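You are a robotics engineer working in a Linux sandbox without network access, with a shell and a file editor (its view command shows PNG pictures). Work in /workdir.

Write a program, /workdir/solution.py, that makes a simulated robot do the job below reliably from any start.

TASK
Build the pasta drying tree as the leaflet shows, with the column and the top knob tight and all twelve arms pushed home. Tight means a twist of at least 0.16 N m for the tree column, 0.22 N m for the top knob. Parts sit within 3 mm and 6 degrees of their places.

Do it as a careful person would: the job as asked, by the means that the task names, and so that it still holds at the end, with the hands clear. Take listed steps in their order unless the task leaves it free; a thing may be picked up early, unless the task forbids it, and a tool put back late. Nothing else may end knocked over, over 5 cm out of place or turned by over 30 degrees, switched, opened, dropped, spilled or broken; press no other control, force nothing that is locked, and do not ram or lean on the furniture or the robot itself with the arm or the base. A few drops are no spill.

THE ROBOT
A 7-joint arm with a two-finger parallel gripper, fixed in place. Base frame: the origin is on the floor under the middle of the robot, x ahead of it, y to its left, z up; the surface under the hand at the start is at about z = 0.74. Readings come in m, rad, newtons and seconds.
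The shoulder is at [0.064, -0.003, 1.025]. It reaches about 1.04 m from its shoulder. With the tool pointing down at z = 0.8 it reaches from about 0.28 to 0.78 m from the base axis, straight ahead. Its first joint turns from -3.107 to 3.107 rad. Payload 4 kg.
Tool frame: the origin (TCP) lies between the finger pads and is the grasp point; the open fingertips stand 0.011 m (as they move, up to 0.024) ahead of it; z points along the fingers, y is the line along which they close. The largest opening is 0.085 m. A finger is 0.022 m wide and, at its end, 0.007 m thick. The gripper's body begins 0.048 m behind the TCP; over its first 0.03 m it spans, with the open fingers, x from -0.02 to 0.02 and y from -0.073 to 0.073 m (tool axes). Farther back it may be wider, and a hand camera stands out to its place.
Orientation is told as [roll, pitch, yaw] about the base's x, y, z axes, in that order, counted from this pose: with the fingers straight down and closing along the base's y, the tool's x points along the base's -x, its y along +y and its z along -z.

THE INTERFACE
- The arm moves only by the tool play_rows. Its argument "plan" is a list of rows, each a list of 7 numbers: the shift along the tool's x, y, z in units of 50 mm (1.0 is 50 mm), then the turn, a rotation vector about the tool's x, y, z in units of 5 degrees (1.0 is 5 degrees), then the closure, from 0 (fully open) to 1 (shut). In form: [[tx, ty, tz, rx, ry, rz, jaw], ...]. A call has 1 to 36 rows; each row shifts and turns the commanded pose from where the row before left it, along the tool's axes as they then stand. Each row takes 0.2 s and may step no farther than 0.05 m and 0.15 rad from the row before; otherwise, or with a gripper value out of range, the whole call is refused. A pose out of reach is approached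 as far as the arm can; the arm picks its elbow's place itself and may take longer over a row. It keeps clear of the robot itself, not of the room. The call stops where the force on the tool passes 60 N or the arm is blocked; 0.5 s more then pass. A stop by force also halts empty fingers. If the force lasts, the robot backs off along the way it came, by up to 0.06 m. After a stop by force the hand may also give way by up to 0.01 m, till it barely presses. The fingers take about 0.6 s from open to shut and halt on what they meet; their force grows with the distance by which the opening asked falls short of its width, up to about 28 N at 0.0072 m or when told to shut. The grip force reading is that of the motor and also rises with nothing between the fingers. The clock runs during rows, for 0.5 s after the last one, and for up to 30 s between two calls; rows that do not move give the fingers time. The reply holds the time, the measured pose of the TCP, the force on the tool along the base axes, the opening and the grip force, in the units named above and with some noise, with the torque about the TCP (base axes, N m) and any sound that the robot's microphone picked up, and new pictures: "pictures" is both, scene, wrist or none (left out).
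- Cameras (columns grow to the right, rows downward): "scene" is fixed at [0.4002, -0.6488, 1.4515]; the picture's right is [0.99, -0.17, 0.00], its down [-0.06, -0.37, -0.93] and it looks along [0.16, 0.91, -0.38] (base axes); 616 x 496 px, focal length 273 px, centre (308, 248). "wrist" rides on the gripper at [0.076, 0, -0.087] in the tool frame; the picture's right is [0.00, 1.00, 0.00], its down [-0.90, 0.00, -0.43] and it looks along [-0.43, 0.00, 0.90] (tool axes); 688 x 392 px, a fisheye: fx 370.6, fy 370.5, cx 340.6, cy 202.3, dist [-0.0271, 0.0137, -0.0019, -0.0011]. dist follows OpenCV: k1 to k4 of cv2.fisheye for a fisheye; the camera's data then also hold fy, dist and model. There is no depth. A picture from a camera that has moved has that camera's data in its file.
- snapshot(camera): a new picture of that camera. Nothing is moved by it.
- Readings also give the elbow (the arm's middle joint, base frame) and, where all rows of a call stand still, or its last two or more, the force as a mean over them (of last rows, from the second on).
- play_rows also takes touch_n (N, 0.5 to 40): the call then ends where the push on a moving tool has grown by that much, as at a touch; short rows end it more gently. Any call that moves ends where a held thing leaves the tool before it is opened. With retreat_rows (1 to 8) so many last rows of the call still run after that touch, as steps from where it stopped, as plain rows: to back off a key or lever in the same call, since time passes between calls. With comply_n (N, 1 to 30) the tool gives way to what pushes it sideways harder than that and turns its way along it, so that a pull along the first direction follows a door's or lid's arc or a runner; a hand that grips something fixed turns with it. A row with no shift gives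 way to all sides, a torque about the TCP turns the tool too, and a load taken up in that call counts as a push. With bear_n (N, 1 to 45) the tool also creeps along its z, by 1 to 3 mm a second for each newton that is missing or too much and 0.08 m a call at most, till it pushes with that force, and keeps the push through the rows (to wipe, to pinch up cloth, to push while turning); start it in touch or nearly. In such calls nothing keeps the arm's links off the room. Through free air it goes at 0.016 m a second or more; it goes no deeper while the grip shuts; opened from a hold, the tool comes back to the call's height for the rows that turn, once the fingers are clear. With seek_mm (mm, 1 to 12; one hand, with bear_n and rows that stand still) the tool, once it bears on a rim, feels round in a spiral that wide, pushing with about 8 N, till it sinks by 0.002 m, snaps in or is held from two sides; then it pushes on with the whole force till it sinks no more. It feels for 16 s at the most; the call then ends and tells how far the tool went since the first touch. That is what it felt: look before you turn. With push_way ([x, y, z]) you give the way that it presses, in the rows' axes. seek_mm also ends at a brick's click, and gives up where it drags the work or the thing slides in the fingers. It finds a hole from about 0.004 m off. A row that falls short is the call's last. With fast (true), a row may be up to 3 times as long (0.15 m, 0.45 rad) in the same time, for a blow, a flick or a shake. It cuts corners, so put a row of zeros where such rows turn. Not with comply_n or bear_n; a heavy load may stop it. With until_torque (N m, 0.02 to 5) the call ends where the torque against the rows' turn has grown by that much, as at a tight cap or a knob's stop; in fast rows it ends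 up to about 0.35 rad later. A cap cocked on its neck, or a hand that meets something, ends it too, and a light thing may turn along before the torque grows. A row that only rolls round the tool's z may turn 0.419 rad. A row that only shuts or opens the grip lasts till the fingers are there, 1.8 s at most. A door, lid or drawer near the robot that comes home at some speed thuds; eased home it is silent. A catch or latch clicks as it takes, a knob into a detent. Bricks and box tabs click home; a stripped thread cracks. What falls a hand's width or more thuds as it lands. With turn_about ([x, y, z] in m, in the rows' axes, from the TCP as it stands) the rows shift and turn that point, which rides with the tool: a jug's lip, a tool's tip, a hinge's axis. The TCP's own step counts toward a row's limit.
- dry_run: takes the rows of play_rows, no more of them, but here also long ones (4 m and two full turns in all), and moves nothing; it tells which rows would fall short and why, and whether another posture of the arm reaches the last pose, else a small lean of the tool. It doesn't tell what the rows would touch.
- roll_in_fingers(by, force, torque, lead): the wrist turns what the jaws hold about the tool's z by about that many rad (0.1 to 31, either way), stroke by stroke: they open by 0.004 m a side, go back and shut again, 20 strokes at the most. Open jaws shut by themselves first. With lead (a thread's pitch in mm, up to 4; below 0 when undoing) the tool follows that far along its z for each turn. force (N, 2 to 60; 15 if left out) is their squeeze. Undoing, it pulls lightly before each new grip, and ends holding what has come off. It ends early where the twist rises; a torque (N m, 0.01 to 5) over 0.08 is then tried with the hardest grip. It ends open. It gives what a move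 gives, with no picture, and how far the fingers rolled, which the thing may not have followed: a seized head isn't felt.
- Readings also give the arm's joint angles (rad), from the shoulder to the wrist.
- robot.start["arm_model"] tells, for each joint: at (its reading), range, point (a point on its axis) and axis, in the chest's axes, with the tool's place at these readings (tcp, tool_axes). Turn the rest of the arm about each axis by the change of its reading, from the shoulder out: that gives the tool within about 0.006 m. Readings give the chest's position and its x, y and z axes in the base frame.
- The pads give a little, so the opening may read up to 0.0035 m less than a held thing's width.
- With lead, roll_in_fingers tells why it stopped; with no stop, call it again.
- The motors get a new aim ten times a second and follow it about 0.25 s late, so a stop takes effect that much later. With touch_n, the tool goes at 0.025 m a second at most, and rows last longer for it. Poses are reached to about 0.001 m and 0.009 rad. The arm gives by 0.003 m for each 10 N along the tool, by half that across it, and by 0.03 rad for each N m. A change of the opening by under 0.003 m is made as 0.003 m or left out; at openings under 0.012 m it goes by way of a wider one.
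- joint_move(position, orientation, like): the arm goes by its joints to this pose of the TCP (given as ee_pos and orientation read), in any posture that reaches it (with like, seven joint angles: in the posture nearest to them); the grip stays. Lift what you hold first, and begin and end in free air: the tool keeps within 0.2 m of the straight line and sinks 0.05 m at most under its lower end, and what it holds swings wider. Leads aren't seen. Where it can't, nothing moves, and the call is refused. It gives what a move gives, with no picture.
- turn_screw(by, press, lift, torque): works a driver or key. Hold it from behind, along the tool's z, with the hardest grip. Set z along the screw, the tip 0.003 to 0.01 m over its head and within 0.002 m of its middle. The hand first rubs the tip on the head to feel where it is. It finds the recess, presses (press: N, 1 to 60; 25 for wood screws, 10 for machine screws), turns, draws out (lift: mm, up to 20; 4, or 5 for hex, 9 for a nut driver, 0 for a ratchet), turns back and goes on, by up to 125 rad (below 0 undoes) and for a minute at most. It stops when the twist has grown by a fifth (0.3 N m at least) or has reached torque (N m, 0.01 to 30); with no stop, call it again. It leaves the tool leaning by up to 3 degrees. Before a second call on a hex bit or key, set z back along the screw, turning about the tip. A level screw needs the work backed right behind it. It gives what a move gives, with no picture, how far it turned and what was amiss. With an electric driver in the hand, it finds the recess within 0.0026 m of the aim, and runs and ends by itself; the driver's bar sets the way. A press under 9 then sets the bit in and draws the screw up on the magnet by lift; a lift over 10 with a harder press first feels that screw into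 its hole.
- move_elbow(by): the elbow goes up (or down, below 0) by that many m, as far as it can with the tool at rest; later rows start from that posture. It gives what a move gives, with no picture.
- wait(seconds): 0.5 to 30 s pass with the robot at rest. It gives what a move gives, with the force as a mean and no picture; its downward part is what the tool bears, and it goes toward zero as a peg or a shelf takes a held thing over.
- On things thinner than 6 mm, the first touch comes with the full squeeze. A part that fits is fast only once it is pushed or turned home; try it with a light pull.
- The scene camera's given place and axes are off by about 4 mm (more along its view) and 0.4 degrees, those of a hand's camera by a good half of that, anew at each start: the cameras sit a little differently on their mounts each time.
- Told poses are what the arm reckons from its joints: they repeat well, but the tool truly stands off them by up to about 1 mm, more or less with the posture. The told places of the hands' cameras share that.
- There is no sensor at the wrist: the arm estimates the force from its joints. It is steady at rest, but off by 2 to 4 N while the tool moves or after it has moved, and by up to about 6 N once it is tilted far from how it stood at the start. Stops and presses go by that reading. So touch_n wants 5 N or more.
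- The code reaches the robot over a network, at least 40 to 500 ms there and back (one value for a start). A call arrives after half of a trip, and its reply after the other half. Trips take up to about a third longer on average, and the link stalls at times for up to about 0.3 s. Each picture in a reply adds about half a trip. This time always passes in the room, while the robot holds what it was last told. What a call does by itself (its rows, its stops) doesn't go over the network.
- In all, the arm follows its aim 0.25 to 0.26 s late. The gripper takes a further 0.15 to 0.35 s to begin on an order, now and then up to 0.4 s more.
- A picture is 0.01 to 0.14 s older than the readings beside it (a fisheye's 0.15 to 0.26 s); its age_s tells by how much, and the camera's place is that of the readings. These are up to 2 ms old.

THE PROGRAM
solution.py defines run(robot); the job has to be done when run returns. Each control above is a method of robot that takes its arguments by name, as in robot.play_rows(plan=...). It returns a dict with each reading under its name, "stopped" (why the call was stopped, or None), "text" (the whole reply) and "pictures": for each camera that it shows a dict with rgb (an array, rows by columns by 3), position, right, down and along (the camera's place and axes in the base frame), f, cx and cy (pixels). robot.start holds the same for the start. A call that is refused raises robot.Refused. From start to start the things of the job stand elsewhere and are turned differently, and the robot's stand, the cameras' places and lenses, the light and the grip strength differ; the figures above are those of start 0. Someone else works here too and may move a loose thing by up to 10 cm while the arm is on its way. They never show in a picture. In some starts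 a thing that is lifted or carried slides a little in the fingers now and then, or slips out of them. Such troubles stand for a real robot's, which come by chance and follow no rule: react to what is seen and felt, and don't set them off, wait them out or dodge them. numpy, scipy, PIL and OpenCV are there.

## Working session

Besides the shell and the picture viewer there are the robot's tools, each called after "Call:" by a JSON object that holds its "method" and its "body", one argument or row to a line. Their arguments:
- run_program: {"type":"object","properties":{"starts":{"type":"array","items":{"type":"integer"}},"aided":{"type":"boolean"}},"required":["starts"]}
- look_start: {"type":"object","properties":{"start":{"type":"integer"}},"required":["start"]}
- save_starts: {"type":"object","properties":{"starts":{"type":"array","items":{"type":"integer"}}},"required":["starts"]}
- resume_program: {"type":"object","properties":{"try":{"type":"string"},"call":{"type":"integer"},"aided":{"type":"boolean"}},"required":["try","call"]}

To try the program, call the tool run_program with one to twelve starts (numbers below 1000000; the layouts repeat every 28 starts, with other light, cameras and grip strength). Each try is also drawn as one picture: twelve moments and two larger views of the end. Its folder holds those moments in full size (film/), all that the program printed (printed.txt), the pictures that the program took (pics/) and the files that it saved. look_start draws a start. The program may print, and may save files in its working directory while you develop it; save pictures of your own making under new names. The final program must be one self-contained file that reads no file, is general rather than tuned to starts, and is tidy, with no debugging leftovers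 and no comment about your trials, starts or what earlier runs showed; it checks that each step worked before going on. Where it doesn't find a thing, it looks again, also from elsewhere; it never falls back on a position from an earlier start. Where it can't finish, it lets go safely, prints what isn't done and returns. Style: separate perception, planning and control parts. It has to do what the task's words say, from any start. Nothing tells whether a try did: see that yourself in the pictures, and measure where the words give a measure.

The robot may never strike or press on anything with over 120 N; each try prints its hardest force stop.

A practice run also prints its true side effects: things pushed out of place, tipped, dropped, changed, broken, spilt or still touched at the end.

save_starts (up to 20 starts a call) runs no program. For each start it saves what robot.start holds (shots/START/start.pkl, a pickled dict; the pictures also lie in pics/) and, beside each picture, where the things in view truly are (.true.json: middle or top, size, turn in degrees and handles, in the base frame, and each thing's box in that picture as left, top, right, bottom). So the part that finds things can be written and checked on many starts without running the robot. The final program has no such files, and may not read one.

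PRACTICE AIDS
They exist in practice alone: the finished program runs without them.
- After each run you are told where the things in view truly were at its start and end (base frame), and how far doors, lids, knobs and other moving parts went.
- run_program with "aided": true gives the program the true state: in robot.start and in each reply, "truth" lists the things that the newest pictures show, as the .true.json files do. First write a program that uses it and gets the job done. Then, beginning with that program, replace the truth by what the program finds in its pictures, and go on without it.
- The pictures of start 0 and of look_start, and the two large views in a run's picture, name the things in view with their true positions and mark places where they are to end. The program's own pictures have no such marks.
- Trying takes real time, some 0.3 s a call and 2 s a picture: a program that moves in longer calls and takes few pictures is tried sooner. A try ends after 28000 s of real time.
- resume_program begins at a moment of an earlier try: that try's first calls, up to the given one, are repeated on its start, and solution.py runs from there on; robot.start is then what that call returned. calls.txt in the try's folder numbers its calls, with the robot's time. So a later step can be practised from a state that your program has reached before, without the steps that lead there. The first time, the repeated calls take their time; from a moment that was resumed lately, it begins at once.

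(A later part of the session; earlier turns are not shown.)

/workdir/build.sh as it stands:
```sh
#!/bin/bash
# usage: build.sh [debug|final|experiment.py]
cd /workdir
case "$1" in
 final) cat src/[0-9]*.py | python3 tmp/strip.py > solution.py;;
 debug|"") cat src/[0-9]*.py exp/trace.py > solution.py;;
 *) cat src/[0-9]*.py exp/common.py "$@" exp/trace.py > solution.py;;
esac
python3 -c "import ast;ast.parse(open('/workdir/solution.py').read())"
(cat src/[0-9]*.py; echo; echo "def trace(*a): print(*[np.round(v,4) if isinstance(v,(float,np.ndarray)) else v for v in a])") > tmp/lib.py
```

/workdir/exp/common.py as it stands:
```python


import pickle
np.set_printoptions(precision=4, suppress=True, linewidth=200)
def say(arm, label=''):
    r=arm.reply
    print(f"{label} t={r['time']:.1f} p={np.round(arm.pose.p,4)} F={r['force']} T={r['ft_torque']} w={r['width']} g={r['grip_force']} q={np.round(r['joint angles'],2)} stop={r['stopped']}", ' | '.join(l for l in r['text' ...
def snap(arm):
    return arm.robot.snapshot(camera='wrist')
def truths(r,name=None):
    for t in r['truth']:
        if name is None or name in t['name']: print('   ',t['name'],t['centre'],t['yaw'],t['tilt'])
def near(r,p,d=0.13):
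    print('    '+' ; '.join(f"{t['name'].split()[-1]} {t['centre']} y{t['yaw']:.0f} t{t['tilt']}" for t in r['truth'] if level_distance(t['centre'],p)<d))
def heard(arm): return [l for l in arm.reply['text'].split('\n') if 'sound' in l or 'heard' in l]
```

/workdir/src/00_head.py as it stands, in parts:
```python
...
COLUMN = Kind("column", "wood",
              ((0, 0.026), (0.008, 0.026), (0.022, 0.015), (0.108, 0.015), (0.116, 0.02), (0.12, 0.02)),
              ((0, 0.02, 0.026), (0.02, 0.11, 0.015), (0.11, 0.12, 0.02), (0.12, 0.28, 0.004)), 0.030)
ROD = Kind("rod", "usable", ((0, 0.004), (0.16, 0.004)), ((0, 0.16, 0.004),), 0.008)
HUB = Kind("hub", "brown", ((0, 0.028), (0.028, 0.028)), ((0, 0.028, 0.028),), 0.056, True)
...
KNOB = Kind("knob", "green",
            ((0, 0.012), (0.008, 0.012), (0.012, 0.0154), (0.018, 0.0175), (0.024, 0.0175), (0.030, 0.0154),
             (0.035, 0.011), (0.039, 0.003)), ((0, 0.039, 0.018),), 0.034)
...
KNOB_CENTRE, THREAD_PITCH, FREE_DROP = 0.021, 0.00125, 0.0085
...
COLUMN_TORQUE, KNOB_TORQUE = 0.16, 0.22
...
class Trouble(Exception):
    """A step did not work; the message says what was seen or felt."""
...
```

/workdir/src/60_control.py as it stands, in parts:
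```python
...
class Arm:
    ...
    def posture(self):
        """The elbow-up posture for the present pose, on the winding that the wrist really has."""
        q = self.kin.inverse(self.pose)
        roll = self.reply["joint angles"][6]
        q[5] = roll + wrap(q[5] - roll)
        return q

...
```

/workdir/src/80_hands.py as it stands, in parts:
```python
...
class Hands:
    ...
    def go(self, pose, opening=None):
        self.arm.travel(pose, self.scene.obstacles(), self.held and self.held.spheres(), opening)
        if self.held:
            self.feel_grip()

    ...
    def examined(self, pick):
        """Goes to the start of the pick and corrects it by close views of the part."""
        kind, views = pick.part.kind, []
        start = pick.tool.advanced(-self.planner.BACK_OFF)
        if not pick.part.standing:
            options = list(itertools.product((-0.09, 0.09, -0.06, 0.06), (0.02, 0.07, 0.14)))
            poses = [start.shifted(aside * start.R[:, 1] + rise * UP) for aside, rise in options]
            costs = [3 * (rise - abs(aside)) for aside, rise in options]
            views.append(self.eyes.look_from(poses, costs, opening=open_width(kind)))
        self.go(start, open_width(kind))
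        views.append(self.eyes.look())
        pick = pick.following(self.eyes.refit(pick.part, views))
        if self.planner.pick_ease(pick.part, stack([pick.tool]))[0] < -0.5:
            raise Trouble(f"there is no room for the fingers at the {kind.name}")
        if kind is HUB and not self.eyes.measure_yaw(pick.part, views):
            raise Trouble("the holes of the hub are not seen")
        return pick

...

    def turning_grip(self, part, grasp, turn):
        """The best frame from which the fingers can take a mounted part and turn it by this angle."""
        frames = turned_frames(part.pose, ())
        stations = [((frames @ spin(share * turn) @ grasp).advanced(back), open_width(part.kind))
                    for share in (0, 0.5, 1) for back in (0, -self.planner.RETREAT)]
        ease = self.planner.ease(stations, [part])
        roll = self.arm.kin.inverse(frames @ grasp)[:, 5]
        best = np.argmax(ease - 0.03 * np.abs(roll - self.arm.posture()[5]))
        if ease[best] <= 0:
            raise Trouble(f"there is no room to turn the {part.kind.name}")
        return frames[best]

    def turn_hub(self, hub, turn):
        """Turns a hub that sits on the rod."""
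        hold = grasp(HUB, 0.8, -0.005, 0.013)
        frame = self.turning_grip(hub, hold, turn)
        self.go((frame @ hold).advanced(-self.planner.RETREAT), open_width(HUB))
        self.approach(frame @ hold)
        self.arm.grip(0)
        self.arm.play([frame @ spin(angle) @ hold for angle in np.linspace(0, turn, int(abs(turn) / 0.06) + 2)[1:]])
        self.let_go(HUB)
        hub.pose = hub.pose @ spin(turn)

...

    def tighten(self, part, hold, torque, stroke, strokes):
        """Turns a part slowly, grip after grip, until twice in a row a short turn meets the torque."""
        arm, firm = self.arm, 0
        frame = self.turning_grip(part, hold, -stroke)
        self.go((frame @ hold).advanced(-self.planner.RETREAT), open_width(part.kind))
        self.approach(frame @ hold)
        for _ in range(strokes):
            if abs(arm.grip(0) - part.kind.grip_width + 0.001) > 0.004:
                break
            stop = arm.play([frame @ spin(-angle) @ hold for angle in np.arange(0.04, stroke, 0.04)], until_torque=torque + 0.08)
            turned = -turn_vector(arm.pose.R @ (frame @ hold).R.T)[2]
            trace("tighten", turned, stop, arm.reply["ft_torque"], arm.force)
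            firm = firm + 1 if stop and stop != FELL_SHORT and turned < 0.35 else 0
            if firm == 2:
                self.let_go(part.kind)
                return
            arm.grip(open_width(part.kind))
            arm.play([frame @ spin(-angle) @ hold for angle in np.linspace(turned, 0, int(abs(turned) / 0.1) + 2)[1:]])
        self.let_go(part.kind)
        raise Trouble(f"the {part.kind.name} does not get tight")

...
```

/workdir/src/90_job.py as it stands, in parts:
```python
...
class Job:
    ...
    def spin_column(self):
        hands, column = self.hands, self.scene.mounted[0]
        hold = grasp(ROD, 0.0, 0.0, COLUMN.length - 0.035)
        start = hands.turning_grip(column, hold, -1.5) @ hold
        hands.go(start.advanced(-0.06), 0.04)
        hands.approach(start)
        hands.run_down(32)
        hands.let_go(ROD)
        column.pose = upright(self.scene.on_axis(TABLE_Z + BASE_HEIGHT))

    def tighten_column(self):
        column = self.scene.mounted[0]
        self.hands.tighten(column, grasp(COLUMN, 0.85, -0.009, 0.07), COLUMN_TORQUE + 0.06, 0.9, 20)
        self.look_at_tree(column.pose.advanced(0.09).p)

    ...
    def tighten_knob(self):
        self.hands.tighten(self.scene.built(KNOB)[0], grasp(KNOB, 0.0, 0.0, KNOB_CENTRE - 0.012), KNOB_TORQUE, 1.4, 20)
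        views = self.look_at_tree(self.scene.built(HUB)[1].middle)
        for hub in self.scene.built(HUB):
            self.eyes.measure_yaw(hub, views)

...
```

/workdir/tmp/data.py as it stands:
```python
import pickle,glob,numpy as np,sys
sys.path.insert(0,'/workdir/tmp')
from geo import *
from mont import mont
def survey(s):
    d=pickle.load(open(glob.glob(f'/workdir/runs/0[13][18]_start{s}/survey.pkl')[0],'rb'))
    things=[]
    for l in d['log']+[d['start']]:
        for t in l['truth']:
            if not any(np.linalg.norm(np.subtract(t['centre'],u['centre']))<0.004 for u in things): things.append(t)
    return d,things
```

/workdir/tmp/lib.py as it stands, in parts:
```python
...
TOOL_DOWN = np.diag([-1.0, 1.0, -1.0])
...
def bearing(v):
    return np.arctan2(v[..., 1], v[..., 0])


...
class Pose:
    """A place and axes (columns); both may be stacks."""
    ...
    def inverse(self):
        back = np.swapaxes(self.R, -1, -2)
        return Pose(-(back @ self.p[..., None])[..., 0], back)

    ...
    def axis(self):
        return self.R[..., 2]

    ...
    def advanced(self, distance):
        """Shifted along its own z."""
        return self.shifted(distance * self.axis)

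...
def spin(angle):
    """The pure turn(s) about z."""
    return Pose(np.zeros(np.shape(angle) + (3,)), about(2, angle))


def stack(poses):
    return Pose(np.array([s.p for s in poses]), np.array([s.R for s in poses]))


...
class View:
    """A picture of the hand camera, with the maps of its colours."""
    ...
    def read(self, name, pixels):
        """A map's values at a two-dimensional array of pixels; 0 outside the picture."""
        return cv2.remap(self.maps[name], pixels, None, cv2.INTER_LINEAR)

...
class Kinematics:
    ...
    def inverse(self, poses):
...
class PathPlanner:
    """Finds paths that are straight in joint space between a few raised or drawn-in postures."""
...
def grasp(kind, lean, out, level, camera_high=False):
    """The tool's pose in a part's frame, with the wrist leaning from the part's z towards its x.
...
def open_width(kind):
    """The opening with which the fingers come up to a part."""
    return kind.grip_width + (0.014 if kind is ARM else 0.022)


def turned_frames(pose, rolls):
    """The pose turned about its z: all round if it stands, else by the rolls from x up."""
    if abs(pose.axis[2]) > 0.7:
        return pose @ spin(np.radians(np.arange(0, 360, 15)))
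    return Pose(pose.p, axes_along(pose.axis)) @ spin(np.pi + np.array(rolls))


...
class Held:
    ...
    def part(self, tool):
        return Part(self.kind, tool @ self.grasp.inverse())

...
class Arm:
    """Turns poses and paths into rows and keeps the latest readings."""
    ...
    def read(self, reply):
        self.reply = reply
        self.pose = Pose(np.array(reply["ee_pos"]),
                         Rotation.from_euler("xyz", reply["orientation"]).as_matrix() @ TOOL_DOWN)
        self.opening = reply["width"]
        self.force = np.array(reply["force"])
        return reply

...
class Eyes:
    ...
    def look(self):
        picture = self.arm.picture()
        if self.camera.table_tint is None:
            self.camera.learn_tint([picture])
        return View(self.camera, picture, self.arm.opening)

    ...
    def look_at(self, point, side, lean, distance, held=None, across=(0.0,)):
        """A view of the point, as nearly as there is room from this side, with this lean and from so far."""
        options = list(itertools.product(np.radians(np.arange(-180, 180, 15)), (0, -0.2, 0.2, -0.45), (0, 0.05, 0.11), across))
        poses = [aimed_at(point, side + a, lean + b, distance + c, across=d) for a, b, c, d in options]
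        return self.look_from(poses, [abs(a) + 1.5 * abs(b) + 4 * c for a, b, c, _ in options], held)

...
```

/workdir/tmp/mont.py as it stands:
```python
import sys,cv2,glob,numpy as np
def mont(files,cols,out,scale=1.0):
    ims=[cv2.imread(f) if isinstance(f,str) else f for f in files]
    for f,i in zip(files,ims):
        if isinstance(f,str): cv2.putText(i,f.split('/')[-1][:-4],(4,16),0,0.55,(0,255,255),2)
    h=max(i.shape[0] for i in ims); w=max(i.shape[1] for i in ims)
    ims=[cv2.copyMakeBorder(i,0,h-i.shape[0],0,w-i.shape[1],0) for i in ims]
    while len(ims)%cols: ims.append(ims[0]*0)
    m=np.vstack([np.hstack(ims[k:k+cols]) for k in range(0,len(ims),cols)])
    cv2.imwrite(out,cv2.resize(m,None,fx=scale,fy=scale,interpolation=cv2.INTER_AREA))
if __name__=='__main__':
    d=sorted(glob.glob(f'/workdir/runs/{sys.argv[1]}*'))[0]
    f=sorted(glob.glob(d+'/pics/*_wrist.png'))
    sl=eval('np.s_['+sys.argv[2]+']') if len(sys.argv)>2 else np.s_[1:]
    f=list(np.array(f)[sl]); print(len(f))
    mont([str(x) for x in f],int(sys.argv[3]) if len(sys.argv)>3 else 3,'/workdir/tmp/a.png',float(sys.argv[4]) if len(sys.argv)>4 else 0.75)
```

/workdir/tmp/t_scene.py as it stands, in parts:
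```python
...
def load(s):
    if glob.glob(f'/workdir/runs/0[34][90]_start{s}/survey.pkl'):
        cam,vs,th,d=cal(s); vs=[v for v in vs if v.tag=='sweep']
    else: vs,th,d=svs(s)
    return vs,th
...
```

```bash
cd /workdir && cat runs/040_start0/trace.txt | cut -c1-260 | head -220; ls runs/040_start0 runs/040_start0/pics | head -30
```

```text
[26 68s]    ! out of reach, approached as far as the arm can: row 1
[28 71s] STEP setting the column on its stud
[30 82s] base 1.00 [-0.7  0.6  0. ]
[32 88s] refit column 0.92 [-0.1993  0.0146  0.    ] [0.5399 0.4643 0.88  ]
[38 100s] held column 0.62 0.95 [ 0.9  0.  -4.3] 1.81
[40 103s] peck [-0.  0.  0.] -9.38 [1.5 2.1 1.9]
[42 107s] STEP screwing the column down
[46 176s] rolled ['fingers rolled: 12.008', 'strokes: 7'] [0.438  0.2912 1.0363]
[47 235s] rolled ['fingers rolled: 12.008', 'strokes: 6'] [0.4386 0.2908 1.0352]
[48 278s] rolled ['fingers rolled: 7.976', 'strokes: 4'] [0.4387 0.2916 1.0354]
[49 279s]    ! out of reach, approached as far as the arm can: row 1
[50 294s] rolled ['fingers rolled: 0.995', 'strokes: 1'] [0.4383 0.2907 1.0353]
[52 297s] STEP tightening the column
[57 311s]    ! stopped in row 9: the torque grew by the amount asked; the commanded pose is now the measured one
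[57 311s] tighten 0.32 stopped in row 9: the torque grew by the amount asked; the commanded pose is now the measured one [-0.2, -0.01, -0.22] [-1.   0.7  1.4]
[61 318s]    ! stopped in row 3: the torque grew by the amount asked; the commanded pose is now the measured one
[61 318s] tighten 0.08 stopped in row 3: the torque grew by the amount asked; the commanded pose is now the measured one [-0.14, -0.04, -0.09] [-1.4  0.2  1. ]
[67 328s] tree 0.85 [-0.745  -0.4915  0.    ] [0.4377 0.2911 0.764 ]
[67 328s] STEP fitting the bottom hub
[69 340s] refit hub 0.88 [-0.7394 -1.0386  0.    ] [0.2431 0.3105 0.754 ]
[69 340s] yaw 6.20 0.90 6.20
[75 355s] held hub 0.43 0.98 [-1.2 -0.   2.8] 0.00
[75 355s] rod 0.75 [0.2 1.1 0. ]
[77 359s] peck [-0.  0.  0.] -11.92 [2.8 2.5 1.9]
[78 366s] slid [-0.2 -0.7  1.8] [3.  1.7 2.6]
[81 371s] tree 0.76 [ 0.4013 -0.5132  0.    ] [0.4383 0.2917 0.764 ]
[81 371s] yaw 1.73 1.18 24.35
[81 371s] STEP fitting the bottom spacer
[82 372s]    ! out of reach, approached as far as the arm can: row 1
[84 376s] refit spacer 1.00 [-0.552   1.1353  0.    ] [0.3282 0.2031 0.75  ]
[90 388s] held spacer 0.85 0.95 [-1.1 -0.   1.7] -0.18
[90 388s] rod 0.63 [0.1 0.  0. ]
[92 392s] peck [-0.  0.  0.] -12.35 [3.1 1.2 1.5]
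[93 394s]    ! stopped in row 4: the force on the tool changed by as much as was asked; the commanded pose now lies on the row's line, as far along as the tool got
[94 400s] slid [-0.4  0.2  3.1] [2.1 4.1 4.4]
[97 404s] tree 0.91 [0.0781 0.2332 0.    ] [0.4385 0.292  0.764 ]
[97 404s] STEP fitting the middle hub
[99 410s] refit hub 0.73 [-1.1826 -0.9812  0.    ] [0.0814 0.6899 0.754 ]
[99 410s] yaw -21.33 0.19 68.67
[99 410s] TROUBLE the holes of the hub are not seen
[100 412s]    ! out of reach, approached as far as the arm can: row 1
[118 457s] refit hub 0.68 [-1.7 -0.6  0. ] [0.1112 0.4997 0.754 ]
[118 457s] yaw -15.46 0.26 74.54
[124 471s] held hub 1.00 1.00 [-1. -0.  1.] -0.55
[124 471s] rod 0.00 [0. 0. 0.]
[126 475s] peck [0. 0. 0.] -11.72 [4.3 1.4 1.9]
[127 476s]    ! stopped in row 4: the force on the tool changed by as much as was asked; the commanded pose now lies on the row's line, as far along as the tool got
[128 481s] slid [-0.2  0.1  2.6] [4.8 1.3 1.9]
[131 485s] tree 0.70 [-0.0824  0.1566  0.    ] [0.4384 0.2921 0.764 ]
[131 485s] yaw 0.00 0.00 54.35
[131 485s] STEP fitting the middle spacer
[133 493s] refit spacer 1.00 [-1.7  0.5  0. ] [ 0.5957 -0.043   0.75  ]
[139 506s] held spacer 1.00 1.00 [-0.8  0.   1.4] 0.49
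[139 506s] rod 0.97 [-0.9 -0.7  0. ]
[141 510s] peck [0. 0. 0.] -11.62 [-0.6  0.3 -0.3]
[142 514s] slid [-0.3  0.8  1.3] [-0.2 -0.1  2.5]
[145 518s] tree 0.66 [0.3525 0.1928 0.    ] [0.4379 0.2916 0.764 ]
[145 518s] STEP fitting the top hub
[147 524s] refit hub 0.93 [-1.2 -1.8  0. ] [0.0818 0.6892 0.754 ]
[147 524s] yaw -21.51 0.70 68.49
[153 538s] held hub 0.47 0.40 [4.1 0.  3. ] 11.68
[153 538s] rod 0.88 [-0.1 -1.5  0. ]
[155 542s] peck [ 0. -0.  0.] -11.67 [0. 0. 2.]
[156 546s] slid [0.5 0.7 2.7] [0.8 0.1 1.2]
[159 550s] tree 0.81 [0.5388 1.2398 0.    ] [0.4383 0.2913 0.764 ]
[159 550s] yaw -1.19 1.21 83.16
[159 550s] STEP fitting the top spacer
[161 556s] refit spacer 1.00 [-1.5  0.7  0. ] [ 0.8055 -0.0279  0.75  ]
[167 570s] held spacer 1.00 1.00 [-0.2  0.   0.6] 0.19
[167 570s] rod 0.80 [-0.5 -1.2  0. ]
[169 574s] peck [ 0. -0.  0.] -11.58 [ 0.7 -0.6  2.4]
[170 576s] slid [ 0.3 -0.3  1.4] [-1.8  0.2  3.3]
[173 580s] tree 0.72 [0.1806 0.7895 0.    ] [0.4381 0.2908 0.764 ]
[173 580s] STEP staggering the hubs
[177 587s] tree 0.77 [0.0408 0.5451 0.    ] [0.4381 0.2914 0.764 ]
[177 587s] yaw -4.91 0.70 19.44
[177 587s] yaw 0.66 0.90 55.01
[177 587s] yaw 0.63 1.00 83.78
[177 587s] TROUBLE there is no room to turn the hub
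[199 648s] tree 0.70 [-0.2562  0.8509  0.    ] [0.4378 0.2922 0.764 ]
[199 648s] yaw 0.28 0.94 19.72
[199 648s] yaw -0.16 0.88 54.85
[199 648s] yaw -0.05 1.12 83.74
[199 648s] TROUBLE there is no room to turn the hub
[219 694s] tree 0.71 [ 0.1692 -0.3267  0.    ] [0.438  0.2919 0.764 ]
[219 694s] yaw 2.08 0.54 21.80
[219 694s] yaw -1.09 0.72 53.76
[219 694s] yaw 0.14 1.07 83.88
[219 694s] STEP screwing the knob on
[220 696s]    ! out of reach, approached as far as the arm can: row 1
[222 702s] refit knob 0.87 [-1.0176  0.9186  0.    ] [0.6723 0.0022 0.7595]
[228 715s] held knob 0.72 0.88 [-2.   0.   1.2] -3.08
[228 715s] rod 0.00 [0. 0. 0.]
[230 719s] peck [0. 0. 0.] -8.40 [ 1.9 -0.4  1.7]
[231 720s]    ! out of reach, approached as far as the arm can: row 1
[232 770s] rolled ['fingers rolled: 12.008', 'strokes: 5'] [0.4383 0.2913 1.0665]
[233 830s] rolled ['fingers rolled: 12.008', 'strokes: 5'] [0.4383 0.2916 1.0647]
[234 892s] rolled ['fingers rolled: 12.008', 'strokes: 6'] [0.4387 0.2919 1.0629]
[235 910s] rolled ['fingers rolled: 1.588', 'strokes: 3', 'stopped: the twist at the wrist rose to the torque asked for'] [0.4391 0.2914 1.0628]
[237 913s] STEP tightening the knob
[242 927s]    ! stopped in row 18: the torque grew by the amount asked; the commanded pose is now the measured one
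[242 927s] tighten 0.66 stopped in row 18: the torque grew by the amount asked; the commanded pose is now the measured one [-0.16, 0.14, -0.04] [ 0.5  0.  -0.1]
[246 934s]    ! stopped in row 5: the torque grew by the amount asked; the commanded pose is now the measured one
[246 934s] tighten 0.12 stopped in row 5: the torque grew by the amount asked; the commanded pose is now the measured one [-0.06, 0.46, -0.05] [ 1.3 -0.3  1.5]
[250 940s]    ! stopped in row 5: the torque grew by the amount asked; the commanded pose is now the measured one
[250 940s] tighten 0.13 stopped in row 5: the torque grew by the amount asked; the commanded pose is now the measured one [-0.07, 0.12, -0.14] [0.3 0.5 0.9]
[256 950s] tree 0.69 [-0.3655  0.2793  0.    ] [0.4376 0.2922 0.764 ]
[256 950s] yaw -1.41 0.64 20.39
[256 950s] yaw 0.06 0.89 53.82
[256 950s] yaw -0.42 0.83 83.46
[256 950s] STEP fitting arm 1 of the bottom hub
[260 961s] refit arm 1.00 [-2.5 -1.9  3.1] [0.5908 0.3117 0.7467]
[266 973s] held arm 0.99 0.97 [ 0.1 -0.   1.7] 0.53
[266 973s] tree 0.76 [-0.9984  0.1651  0.    ] [0.4366 0.2923 0.764 ]
[266 973s] yaw 0.58 0.74 20.97
[269 979s] probe [0. 0. 0.] 0.15 [ 2.2 -0.6  0.9]
[271 983s] home -4.00 3.62 [ 2.5 -5.6  1.7]
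[275 988s] fitted arm 0.57 [  0.1   0.4 160.8]
[275 988s] STEP fitting arm 2 of the bottom hub
[279 1000s] refit arm 0.67 [-1.3 -1.8  2.6] [0.3505 0.5169 0.7626]
[285 1016s] held arm 0.92 0.93 [-0.4 -0.   0.6] 0.25
[285 1016s] tree 0.75 [ 0.3633 -0.2202  0.    ] [0.437  0.2921 0.764 ]
[285 1016s] yaw -11.45 0.14 9.53
[285 1016s] TROUBLE the arm cannot be brought to its place as it is held
[285 1016s] TROUBLE the arm cannot be brought to its place as it is held
[285 1016s] TROUBLE the arm cannot be brought to its place as it is held
[285 1016s] TROUBLE the arm cannot be brought to its place as it is held
[285 1016s] TROUBLE the arm cannot be brought to its place as it is held
[285 1016s] TROUBLE the arm cannot be brought to its place as it is held
runs/040_start0:
calls.pkl
calls.txt
film
film.png
pics
printed.txt
solution.py
trace.txt

runs/040_start0/pics:
000_scene.json
000_scene.png
000_wrist.json
000_wrist.png
004_wrist.json
004_wrist.png
006_wrist.json
006_wrist.png
009_wrist.json
009_wrist.png
011_wrist.json
011_wrist.png
014_wrist.json
014_wrist.png
017_wrist.json
017_wrist.png
019_wrist.json
019_wrist.png
022_wrist.json
```

View /workdir/runs/040_start0/film.png

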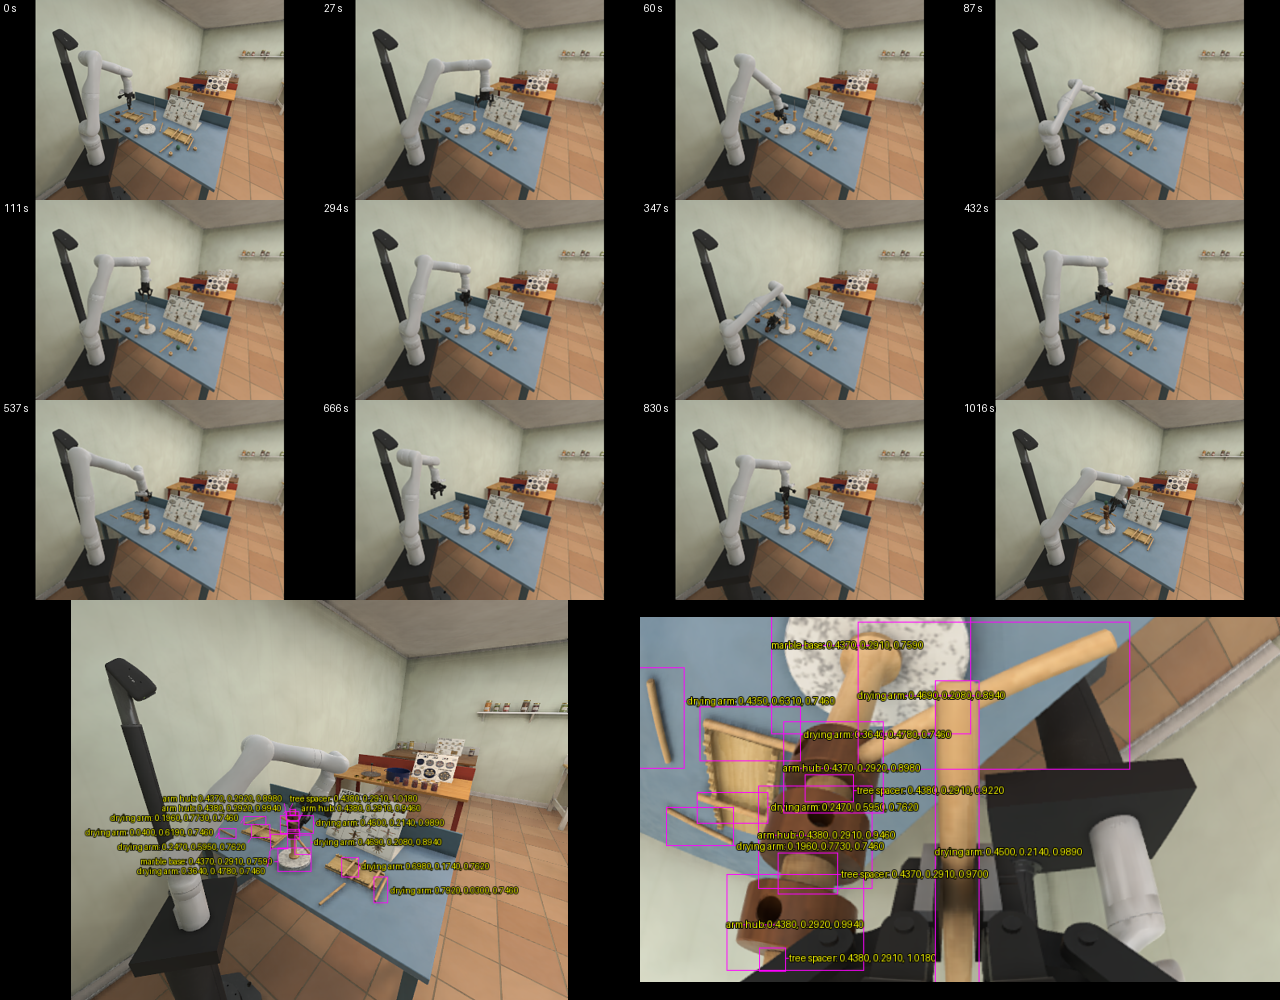

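```bash
cd /workdir && cat > exp/trace.py <<'EOF'


import os, pickle, io, sys
np.set_printoptions(precision=4, suppress=True, linewidth=250)
_S = dict(robot=None, calls=0, time=0, truth=None, eyes=None, job=None)
class _P(pickle.Pickler):
    def persistent_id(s, o):
        if isinstance(o, type) and globals().get(o.__name__) is o and o.__module__ == Pose.__module__: return ('c', o.__name__)
        if isinstance(o, Kind) and globals().get(o.name.upper()) is o: return ('c', o.name.upper())
def _state():
    e, j = _S['eyes'], _S['job']
    if e is None: return None
    b = io.BytesIO()
    _P(b).dump(dict(scene=e.scene, camera=e.camera, kin=e.kin, bearings=e.bearings, held=j and j.hands.held, aim=e.arm.aim, closure=e.arm.closure))
    return b.getvalue()
def trace(*a):
    def f(v):
        if isinstance(v, (float, np.floating)): return f"{v:.2f}"
        if isinstance(v, np.ndarray): return str(np.round(v, 4 if np.abs(v).max() < 1.3 and a[0] in ('refit', 'tree', 'rolled') else 1))
        return str(v)[:200]
    with open('trace.txt', 'a') as o: o.write(f"[{_S['calls']} {_S['time']:.0f}s] " + ' '.join(map(f, a)) + '\n')
    if a[0] in ('STEP', 'TROUBLE'):
        with open('states.pkl', 'ab') as o: pickle.dump((_S['calls'], str(a[1]), _state()), o)
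class _Spy:
    def __init__(s, r): s.r = r; s.start = r.start; s.Refused = r.Refused
    def __getattr__(s, n):
        def call(**k):
            before = _state() if k.get('pictures') else None
            r = getattr(s.r, n)(**k); _S['calls'] += 1; _S['time'] = r['time']
            odd = [l.split(';')[0] for l in r['text'].split('\n') if l.split(':')[0] not in ('time','ee_pos','orientation','force','ft_torque','width','grip_force','joint angles','elbow','chest position','chest axes','truth','mean force','joints allow a turn about the tool\'s z of') and not l.startswith('picture') and l.strip() and n != 'roll_in_fingers' and not (n == 'move_elbow' and l.startswith('out of reach')) and 'torque grew' not in l]
            if odd: trace('   !', n, ' | '.join(odd))
            with open('calls.pkl', 'ab') as o:
                pickle.dump(dict(n=n, i=_S['calls'], k={a: b for a, b in k.items() if a != 'plan'}, rows=len(k.get('plan', ())), r={a: b for a, b in r.items() if a != 'pictures'}, state=before, pic={a: b for a, b in r['pictures']['wrist'].items() if a != 'rgb'} if r.get('pictures') else None), o)
            return r
        return call
def _keep(cls, key):
    init = cls.__init__
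    def new(self, *a, **k):
        init(self, *a, **k); _S[key] = self
    cls.__init__ = new
_keep(Eyes, 'eyes'); _keep(Job, 'job')
_run = run
def run(robot):
    _run(_Spy(robot))
EOF
cat > tmp/rundbg.py <<'EOF'
import sys; sys.path.insert(0,'/workdir/tmp')
import pickle, io, glob
import lib
from lib import *
from dbg import canvas, dots, draw, crop, mont
np.set_printoptions(precision=4,suppress=True,linewidth=200)
class _U(pickle.Unpickler):
    def persistent_load(s,pid): return getattr(lib,pid[1])
def thaw(b): return None if b is None else _U(io.BytesIO(b)).load()
def stream(f):
    out=[]
    try:
        with open(f,'rb') as h:
            while True: out.append(pickle.load(h))
    except (EOFError,FileNotFoundError): pass
    return out
class Run:
    def __init__(s,name):
        s.dir=sorted(glob.glob(f'/workdir/runs/{name}*'))[0]
        s.calls={c['i']:c for c in stream(s.dir+'/calls.pkl')}
        s.states=stream(s.dir+'/states.pkl')
        s.pics=[i for i,c in s.calls.items() if c['pic']]
    def pose(s,i):
        r=s.calls[i]['r']; return Pose(np.array(r['ee_pos']),Rotation.from_euler('xyz',r['orientation']).as_matrix()@TOOL_DOWN)
    def state(s,i):
        c=s.calls.get(i)
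        if c and c.get('state'): return thaw(c['state'])
        return thaw([b for k,_,b in s.states if k<=i][-1])
    def picture(s,i):
        p=dict(s.calls[i]['pic']); p['rgb']=cv2.imread(f'{s.dir}/pics/{i:03d}_wrist.png')[...,::-1].copy(); return p
    def view(s,i,camera=None):
        return View(camera or s.state(i)['camera'],s.picture(i),s.calls[i]['r']['width'])
    def truth(s,i,name=''):
        return [t for t in s.calls[i]['r'].get('truth',[]) if name in t['name']]
    def arm(s,i):
        st=s.state(i); a=Arm.__new__(Arm); a.kin=st['kin']; a.planner=PathPlanner(a.kin); a.closure=st['closure']; a.read(s.calls[i]['r']); a.aim=a.pose; return a
EOF
python3 - <<'EOF'
import sys; sys.path.insert(0,'/workdir/tmp')
from rundbg import *
r=Run('040_start0')
print(r.pics)
for i in (283,284,285): print(r.calls[i]['n'], r.calls[i]['rows'], {k:v for k,v in r.calls[i]['r'].items() if k in('ee_pos','orientation','joint angles','elbow','width')})
print(r.truth(285)[0])
EOF
ls runs/040_start0/pics | tr '\n' ' ' | cut -c1-600
```

```text
[3, 5, 7, 9, 11, 13, 15, 17, 19, 21, 23, 25, 28, 30, 32, 38, 65, 67, 69, 75, 81, 84, 90, 97, 99, 102, 104, 106, 108, 110, 112, 114, 116, 118, 124, 131, 133, 139, 145, 147, 153, 159, 161, 167, 173, 175, 177, 179, 181, 183, 185, 187, 189, 191, 193, 196, 199, 201, 203, 205, 207, 209, 211, 213, 215, 217, 219, 222, 228, 254, 256, 258, 260, 266, 275, 277, 279, 285]
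play_rows 6 {'ee_pos': [0.3595, 0.5287, 0.8383], 'orientation': [0.002, 0.003, -2.225], 'width': 0.0115, 'joint angles': [0.967, 0.901, -0.187, 1.148, 0.168, 1.103, -0.243], 'elbow': [0.251, 0.2681, 1.2871]}
play_rows 27 {'ee_pos': [0.4708, 0.2105, 0.9945], 'orientation': [0.002, -0.498, 2.984], 'width': 0.0115, 'joint angles': [0.339, 0.733, 0.031, 1.066, -0.243, 1.791, -0.466], 'elbow': [0.3271, 0.088, 1.3379]}
play_rows 1 {'ee_pos': [0.4708, 0.2105, 0.9944], 'orientation': [0.002, -0.498, 2.984], 'width': 0.0115, 'joint angles': [0.339, 0.733, 0.031, 1.066, -0.243, 1.791, -0.466], 'elbow': [0.3269, 0.0879, 1.3369]}
{'name': 'marble base', 'centre': [0.437, 0.291, 0.759], 'size': [0.17, 0.17, 0.038], 'yaw': -39.0, 'tilt': 0, 'foot_top_z': [0.74, 0.778]}
000_scene.json 000_scene.png 000_wrist.json 000_wrist.png 004_wrist.json 004_wrist.png 006_wrist.json 006_wrist.png 009_wrist.json 009_wrist.png 011_wrist.json 011_wrist.png 014_wrist.json 014_wrist.png 017_wrist.json 017_wrist.png 019_wrist.json 019_wrist.png 022_wrist.json 022_wrist.png 025_wrist.json 025_wrist.png 027_wrist.json 027_wrist.png 030_wrist.json 030_wrist.png 032_wrist.json 032_wrist.png 036_wrist.json 036_wrist.png 040_wrist.json 040_wrist.png 043_wrist.json 043_wrist.png 051_wrist.json 051_wrist.png 085_wrist.json 085_wrist.png 087_wrist.json 087_wrist.png 090_wrist.json 090_w
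```

```bash
cd /workdir && head -12 runs/040_start0/calls.txt | cut -c1-200; wc -l runs/040_start0/calls.txt; python3 - <<'EOF'
import re
p='/workdir/tmp/rundbg.py'
s=open(p).read()
s=s.replace("""        s.pics=[i for i,c in s.calls.items() if c['pic']]
""","""        s.pics=[i for i,c in s.calls.items() if c['pic']]
        s.files=dict(zip(s.pics,sorted(glob.glob(s.dir+'/pics/*_wrist.png'),key=lambda f:int(f.split('/')[-1].split('_')[0]))[1:]))
""").replace("cv2.imread(f'{s.dir}/pics/{i:03d}_wrist.png')","cv2.imread(s.files[i])")
open(p,'w').write(s)
EOF
python3 - <<'EOF'
import sys; sys.path.insert(0,'/workdir/tmp')
from rundbg import *
r=Run('040_start0')
mont([r.files[i] for i in (38,69,75,81,99,118,124,131,147,153,175,177,228,266,275,285)],4,'/workdir/tmp/a.png',0.7)
EOF
```

```text
1 1.8 s play_rows
2 8.8 s play_rows
3 9.9 s play_rows
4 12.1 s play_rows
5 13.1 s play_rows
6 16.1 s play_rows
7 17.1 s play_rows
8 20.9 s play_rows
9 21.8 s play_rows
10 24.0 s play_rows
11 24.9 s play_rows
12 27.2 s play_rows
285 runs/040_start0/calls.txt
```

View /workdir/tmp/a.png

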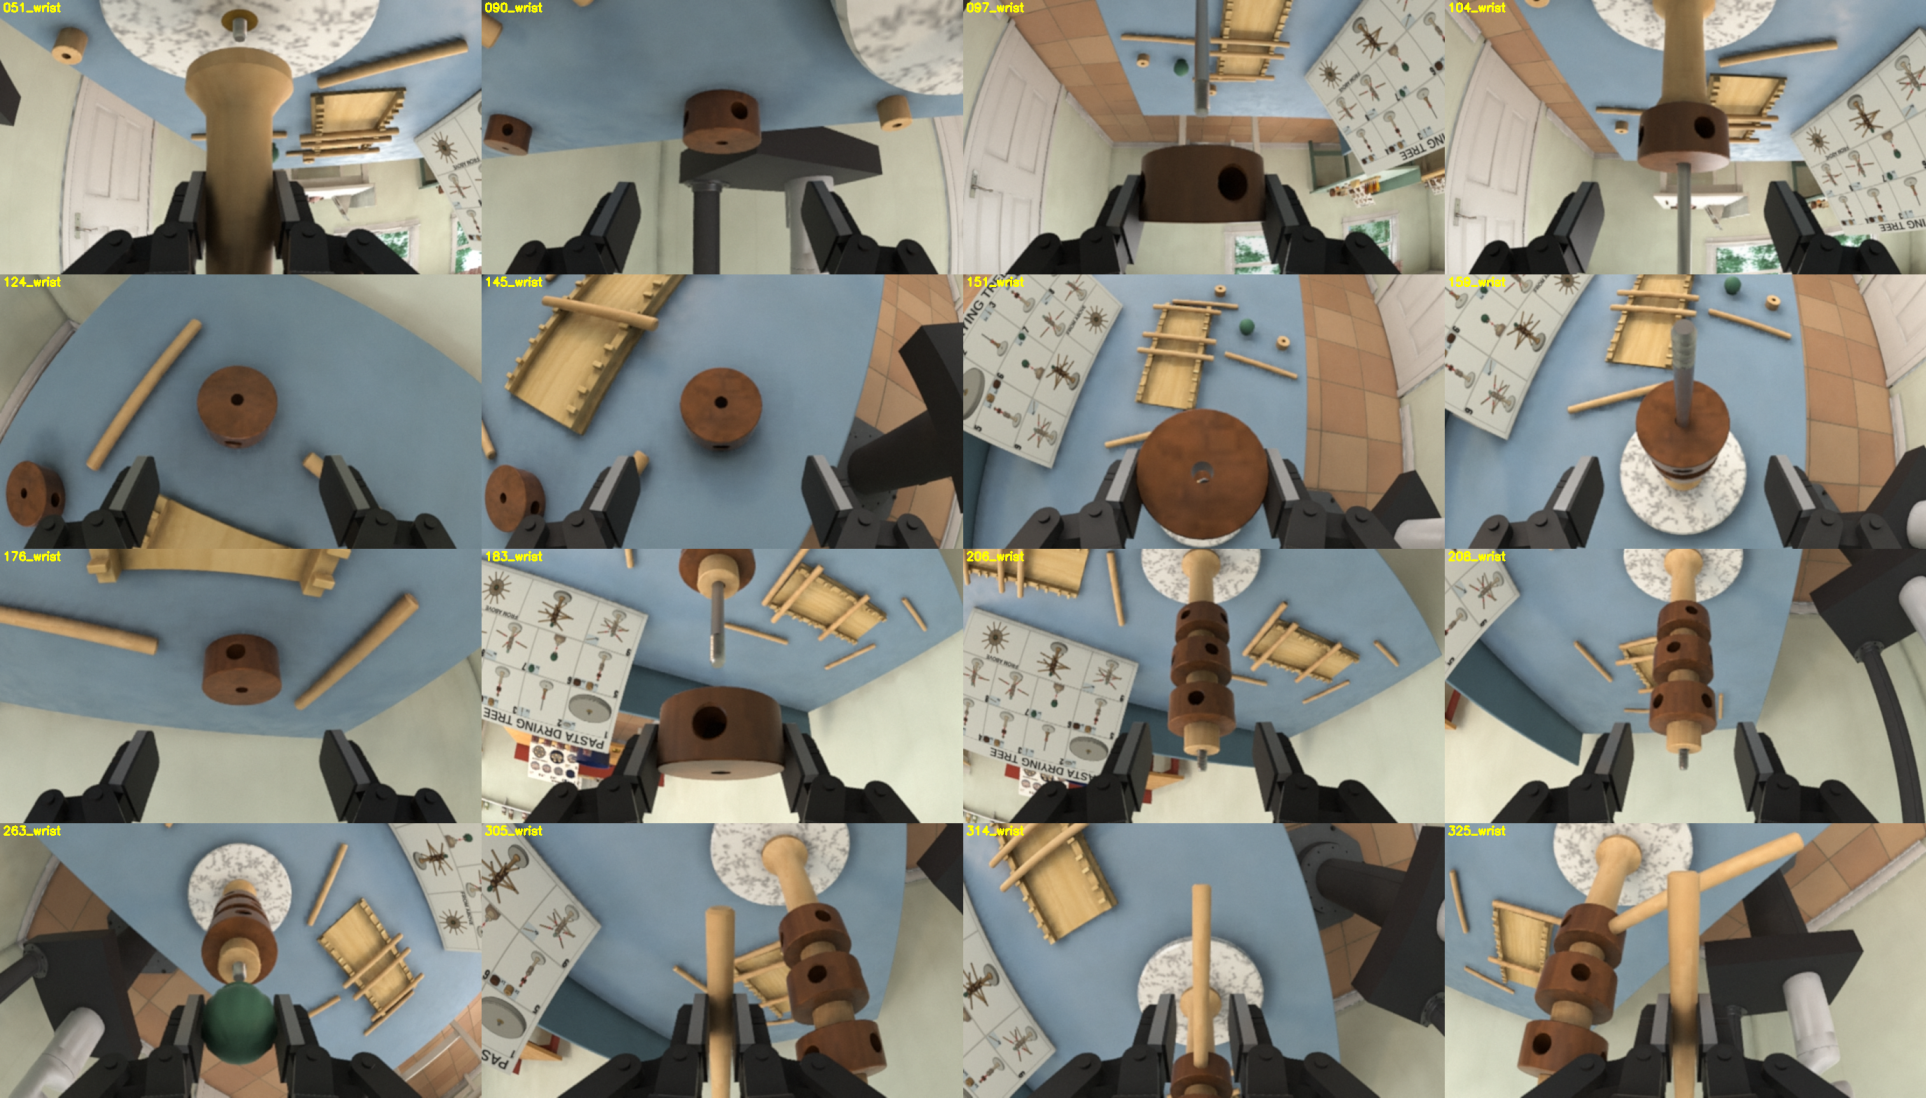

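```bash
cd /workdir && python3 - <<'EOF'
import re
def sub(f,a,b):
    s=open(f).read(); assert s.count(a)==1,(f,a,s.count(a)); open(f,'w').write(s.replace(a,b))
sub('src/80_hands.py','''        self.go(start, open_width(kind))
        views.append(self.eyes.look())
''','''        elif kind is HUB and start.axis[2] < -0.85:
            views.append(self.eyes.look_at(pick.part.middle, bearing(start.R[:, 0]), 0.5, 0.17))
        self.go(start, open_width(kind))
        views.append(self.eyes.look())
''')
sub('src/80_hands.py','''        frames = turned_frames(part.pose, ())
        stations = [((frames @ spin(share * turn) @ grasp).advanced(back), open_width(part.kind))
                    for share in (0, 0.5, 1) for back in (0, -self.planner.RETREAT)]
        ease = self.planner.ease(stations, [part])
        roll = self.arm.kin.inverse(frames @ grasp)[:, 5]
        best = np.argmax(ease - 0.03 * np.abs(roll - self.arm.posture()[5]))
        if ease[best] <= 0:
            raise Trouble(f"there is no room to turn the {part.kind.name}")
        return frames[best]
''','''        frames, holds = turned_frames(part.pose, ())[None], stack(grasps)[:, None]
        stations = [((frames @ spin(share * turn) @ holds).advanced(back), open_width(part.kind))
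                    for share in (0, 0.5, 1) for back in (0, -self.planner.RETREAT)]
        ease = self.planner.ease(stations, [part])
        roll = self.arm.kin.inverse(frames @ holds)[..., 5]
        score = ease - 0.03 * np.abs(roll - self.arm.posture()[5]) - 0.1 * np.arange(len(grasps))[:, None]
        hold, frame = np.unravel_index(np.argmax(np.where(ease > 0, score, -np.inf)), ease.shape)
        if ease[hold, frame] <= 0:
            raise Trouble(f"there is no room to turn the {part.kind.name}")
        return frames[0, frame], grasps[hold]
''')
sub('src/80_hands.py','''    def turning_grip(self, part, grasp, turn):
        """The best frame from which the fingers can take a mounted part and turn it by this angle."""''','''    def turning_grip(self, part, grasps, turn):
        """The best frame and grasp for turning a mounted part by this angle; earlier grasps are preferred."""''')
sub('src/80_hands.py','''        hold = grasp(HUB, 0.8, -0.005, 0.013)
        frame = self.turning_grip(hub, hold, turn)
''','''        holds = [grasp(HUB, lean, -0.005, level, high)
                 for lean, level in ((1.4, 0.013), (1.2, 0.01), (1.0, 0.007), (0.8, 0.004)) for high in (False, True)]
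        frame, hold = self.turning_grip(hub, holds, turn)
''')
sub('src/80_hands.py','''    def tighten(self, part, hold, torque, stroke, strokes):''','''    def tighten(self, part, holds, torque, stroke, strokes):''')
sub('src/80_hands.py','''        frame = self.turning_grip(part, hold, -stroke)''','''        frame, hold = self.turning_grip(part, holds, -stroke)''')
sub('src/90_job.py','''        hold = grasp(ROD, 0.0, 0.0, COLUMN.length - 0.035)
        start = hands.turning_grip(column, hold, -1.5) @ hold
''','''        frame, hold = hands.turning_grip(column, [grasp(ROD, 0.0, 0.0, COLUMN.length - 0.035)], -1.5)
        start = frame @ hold
''')
sub('src/90_job.py','''grasp(COLUMN, 0.85, -0.009, 0.07), COLUMN_TORQUE''','''[grasp(COLUMN, lean, -0.009, 0.07) for lean in (0.85, 0.7, 1.1)], COLUMN_TORQUE''')
sub('src/90_job.py','''grasp(KNOB, 0.0, 0.0, KNOB_CENTRE - 0.012), KNOB_TORQUE''','''[grasp(KNOB, 0.0, 0.0, KNOB_CENTRE - 0.012)], KNOB_TORQUE''')
EOF
./build.sh
```

```text
(no output)
```

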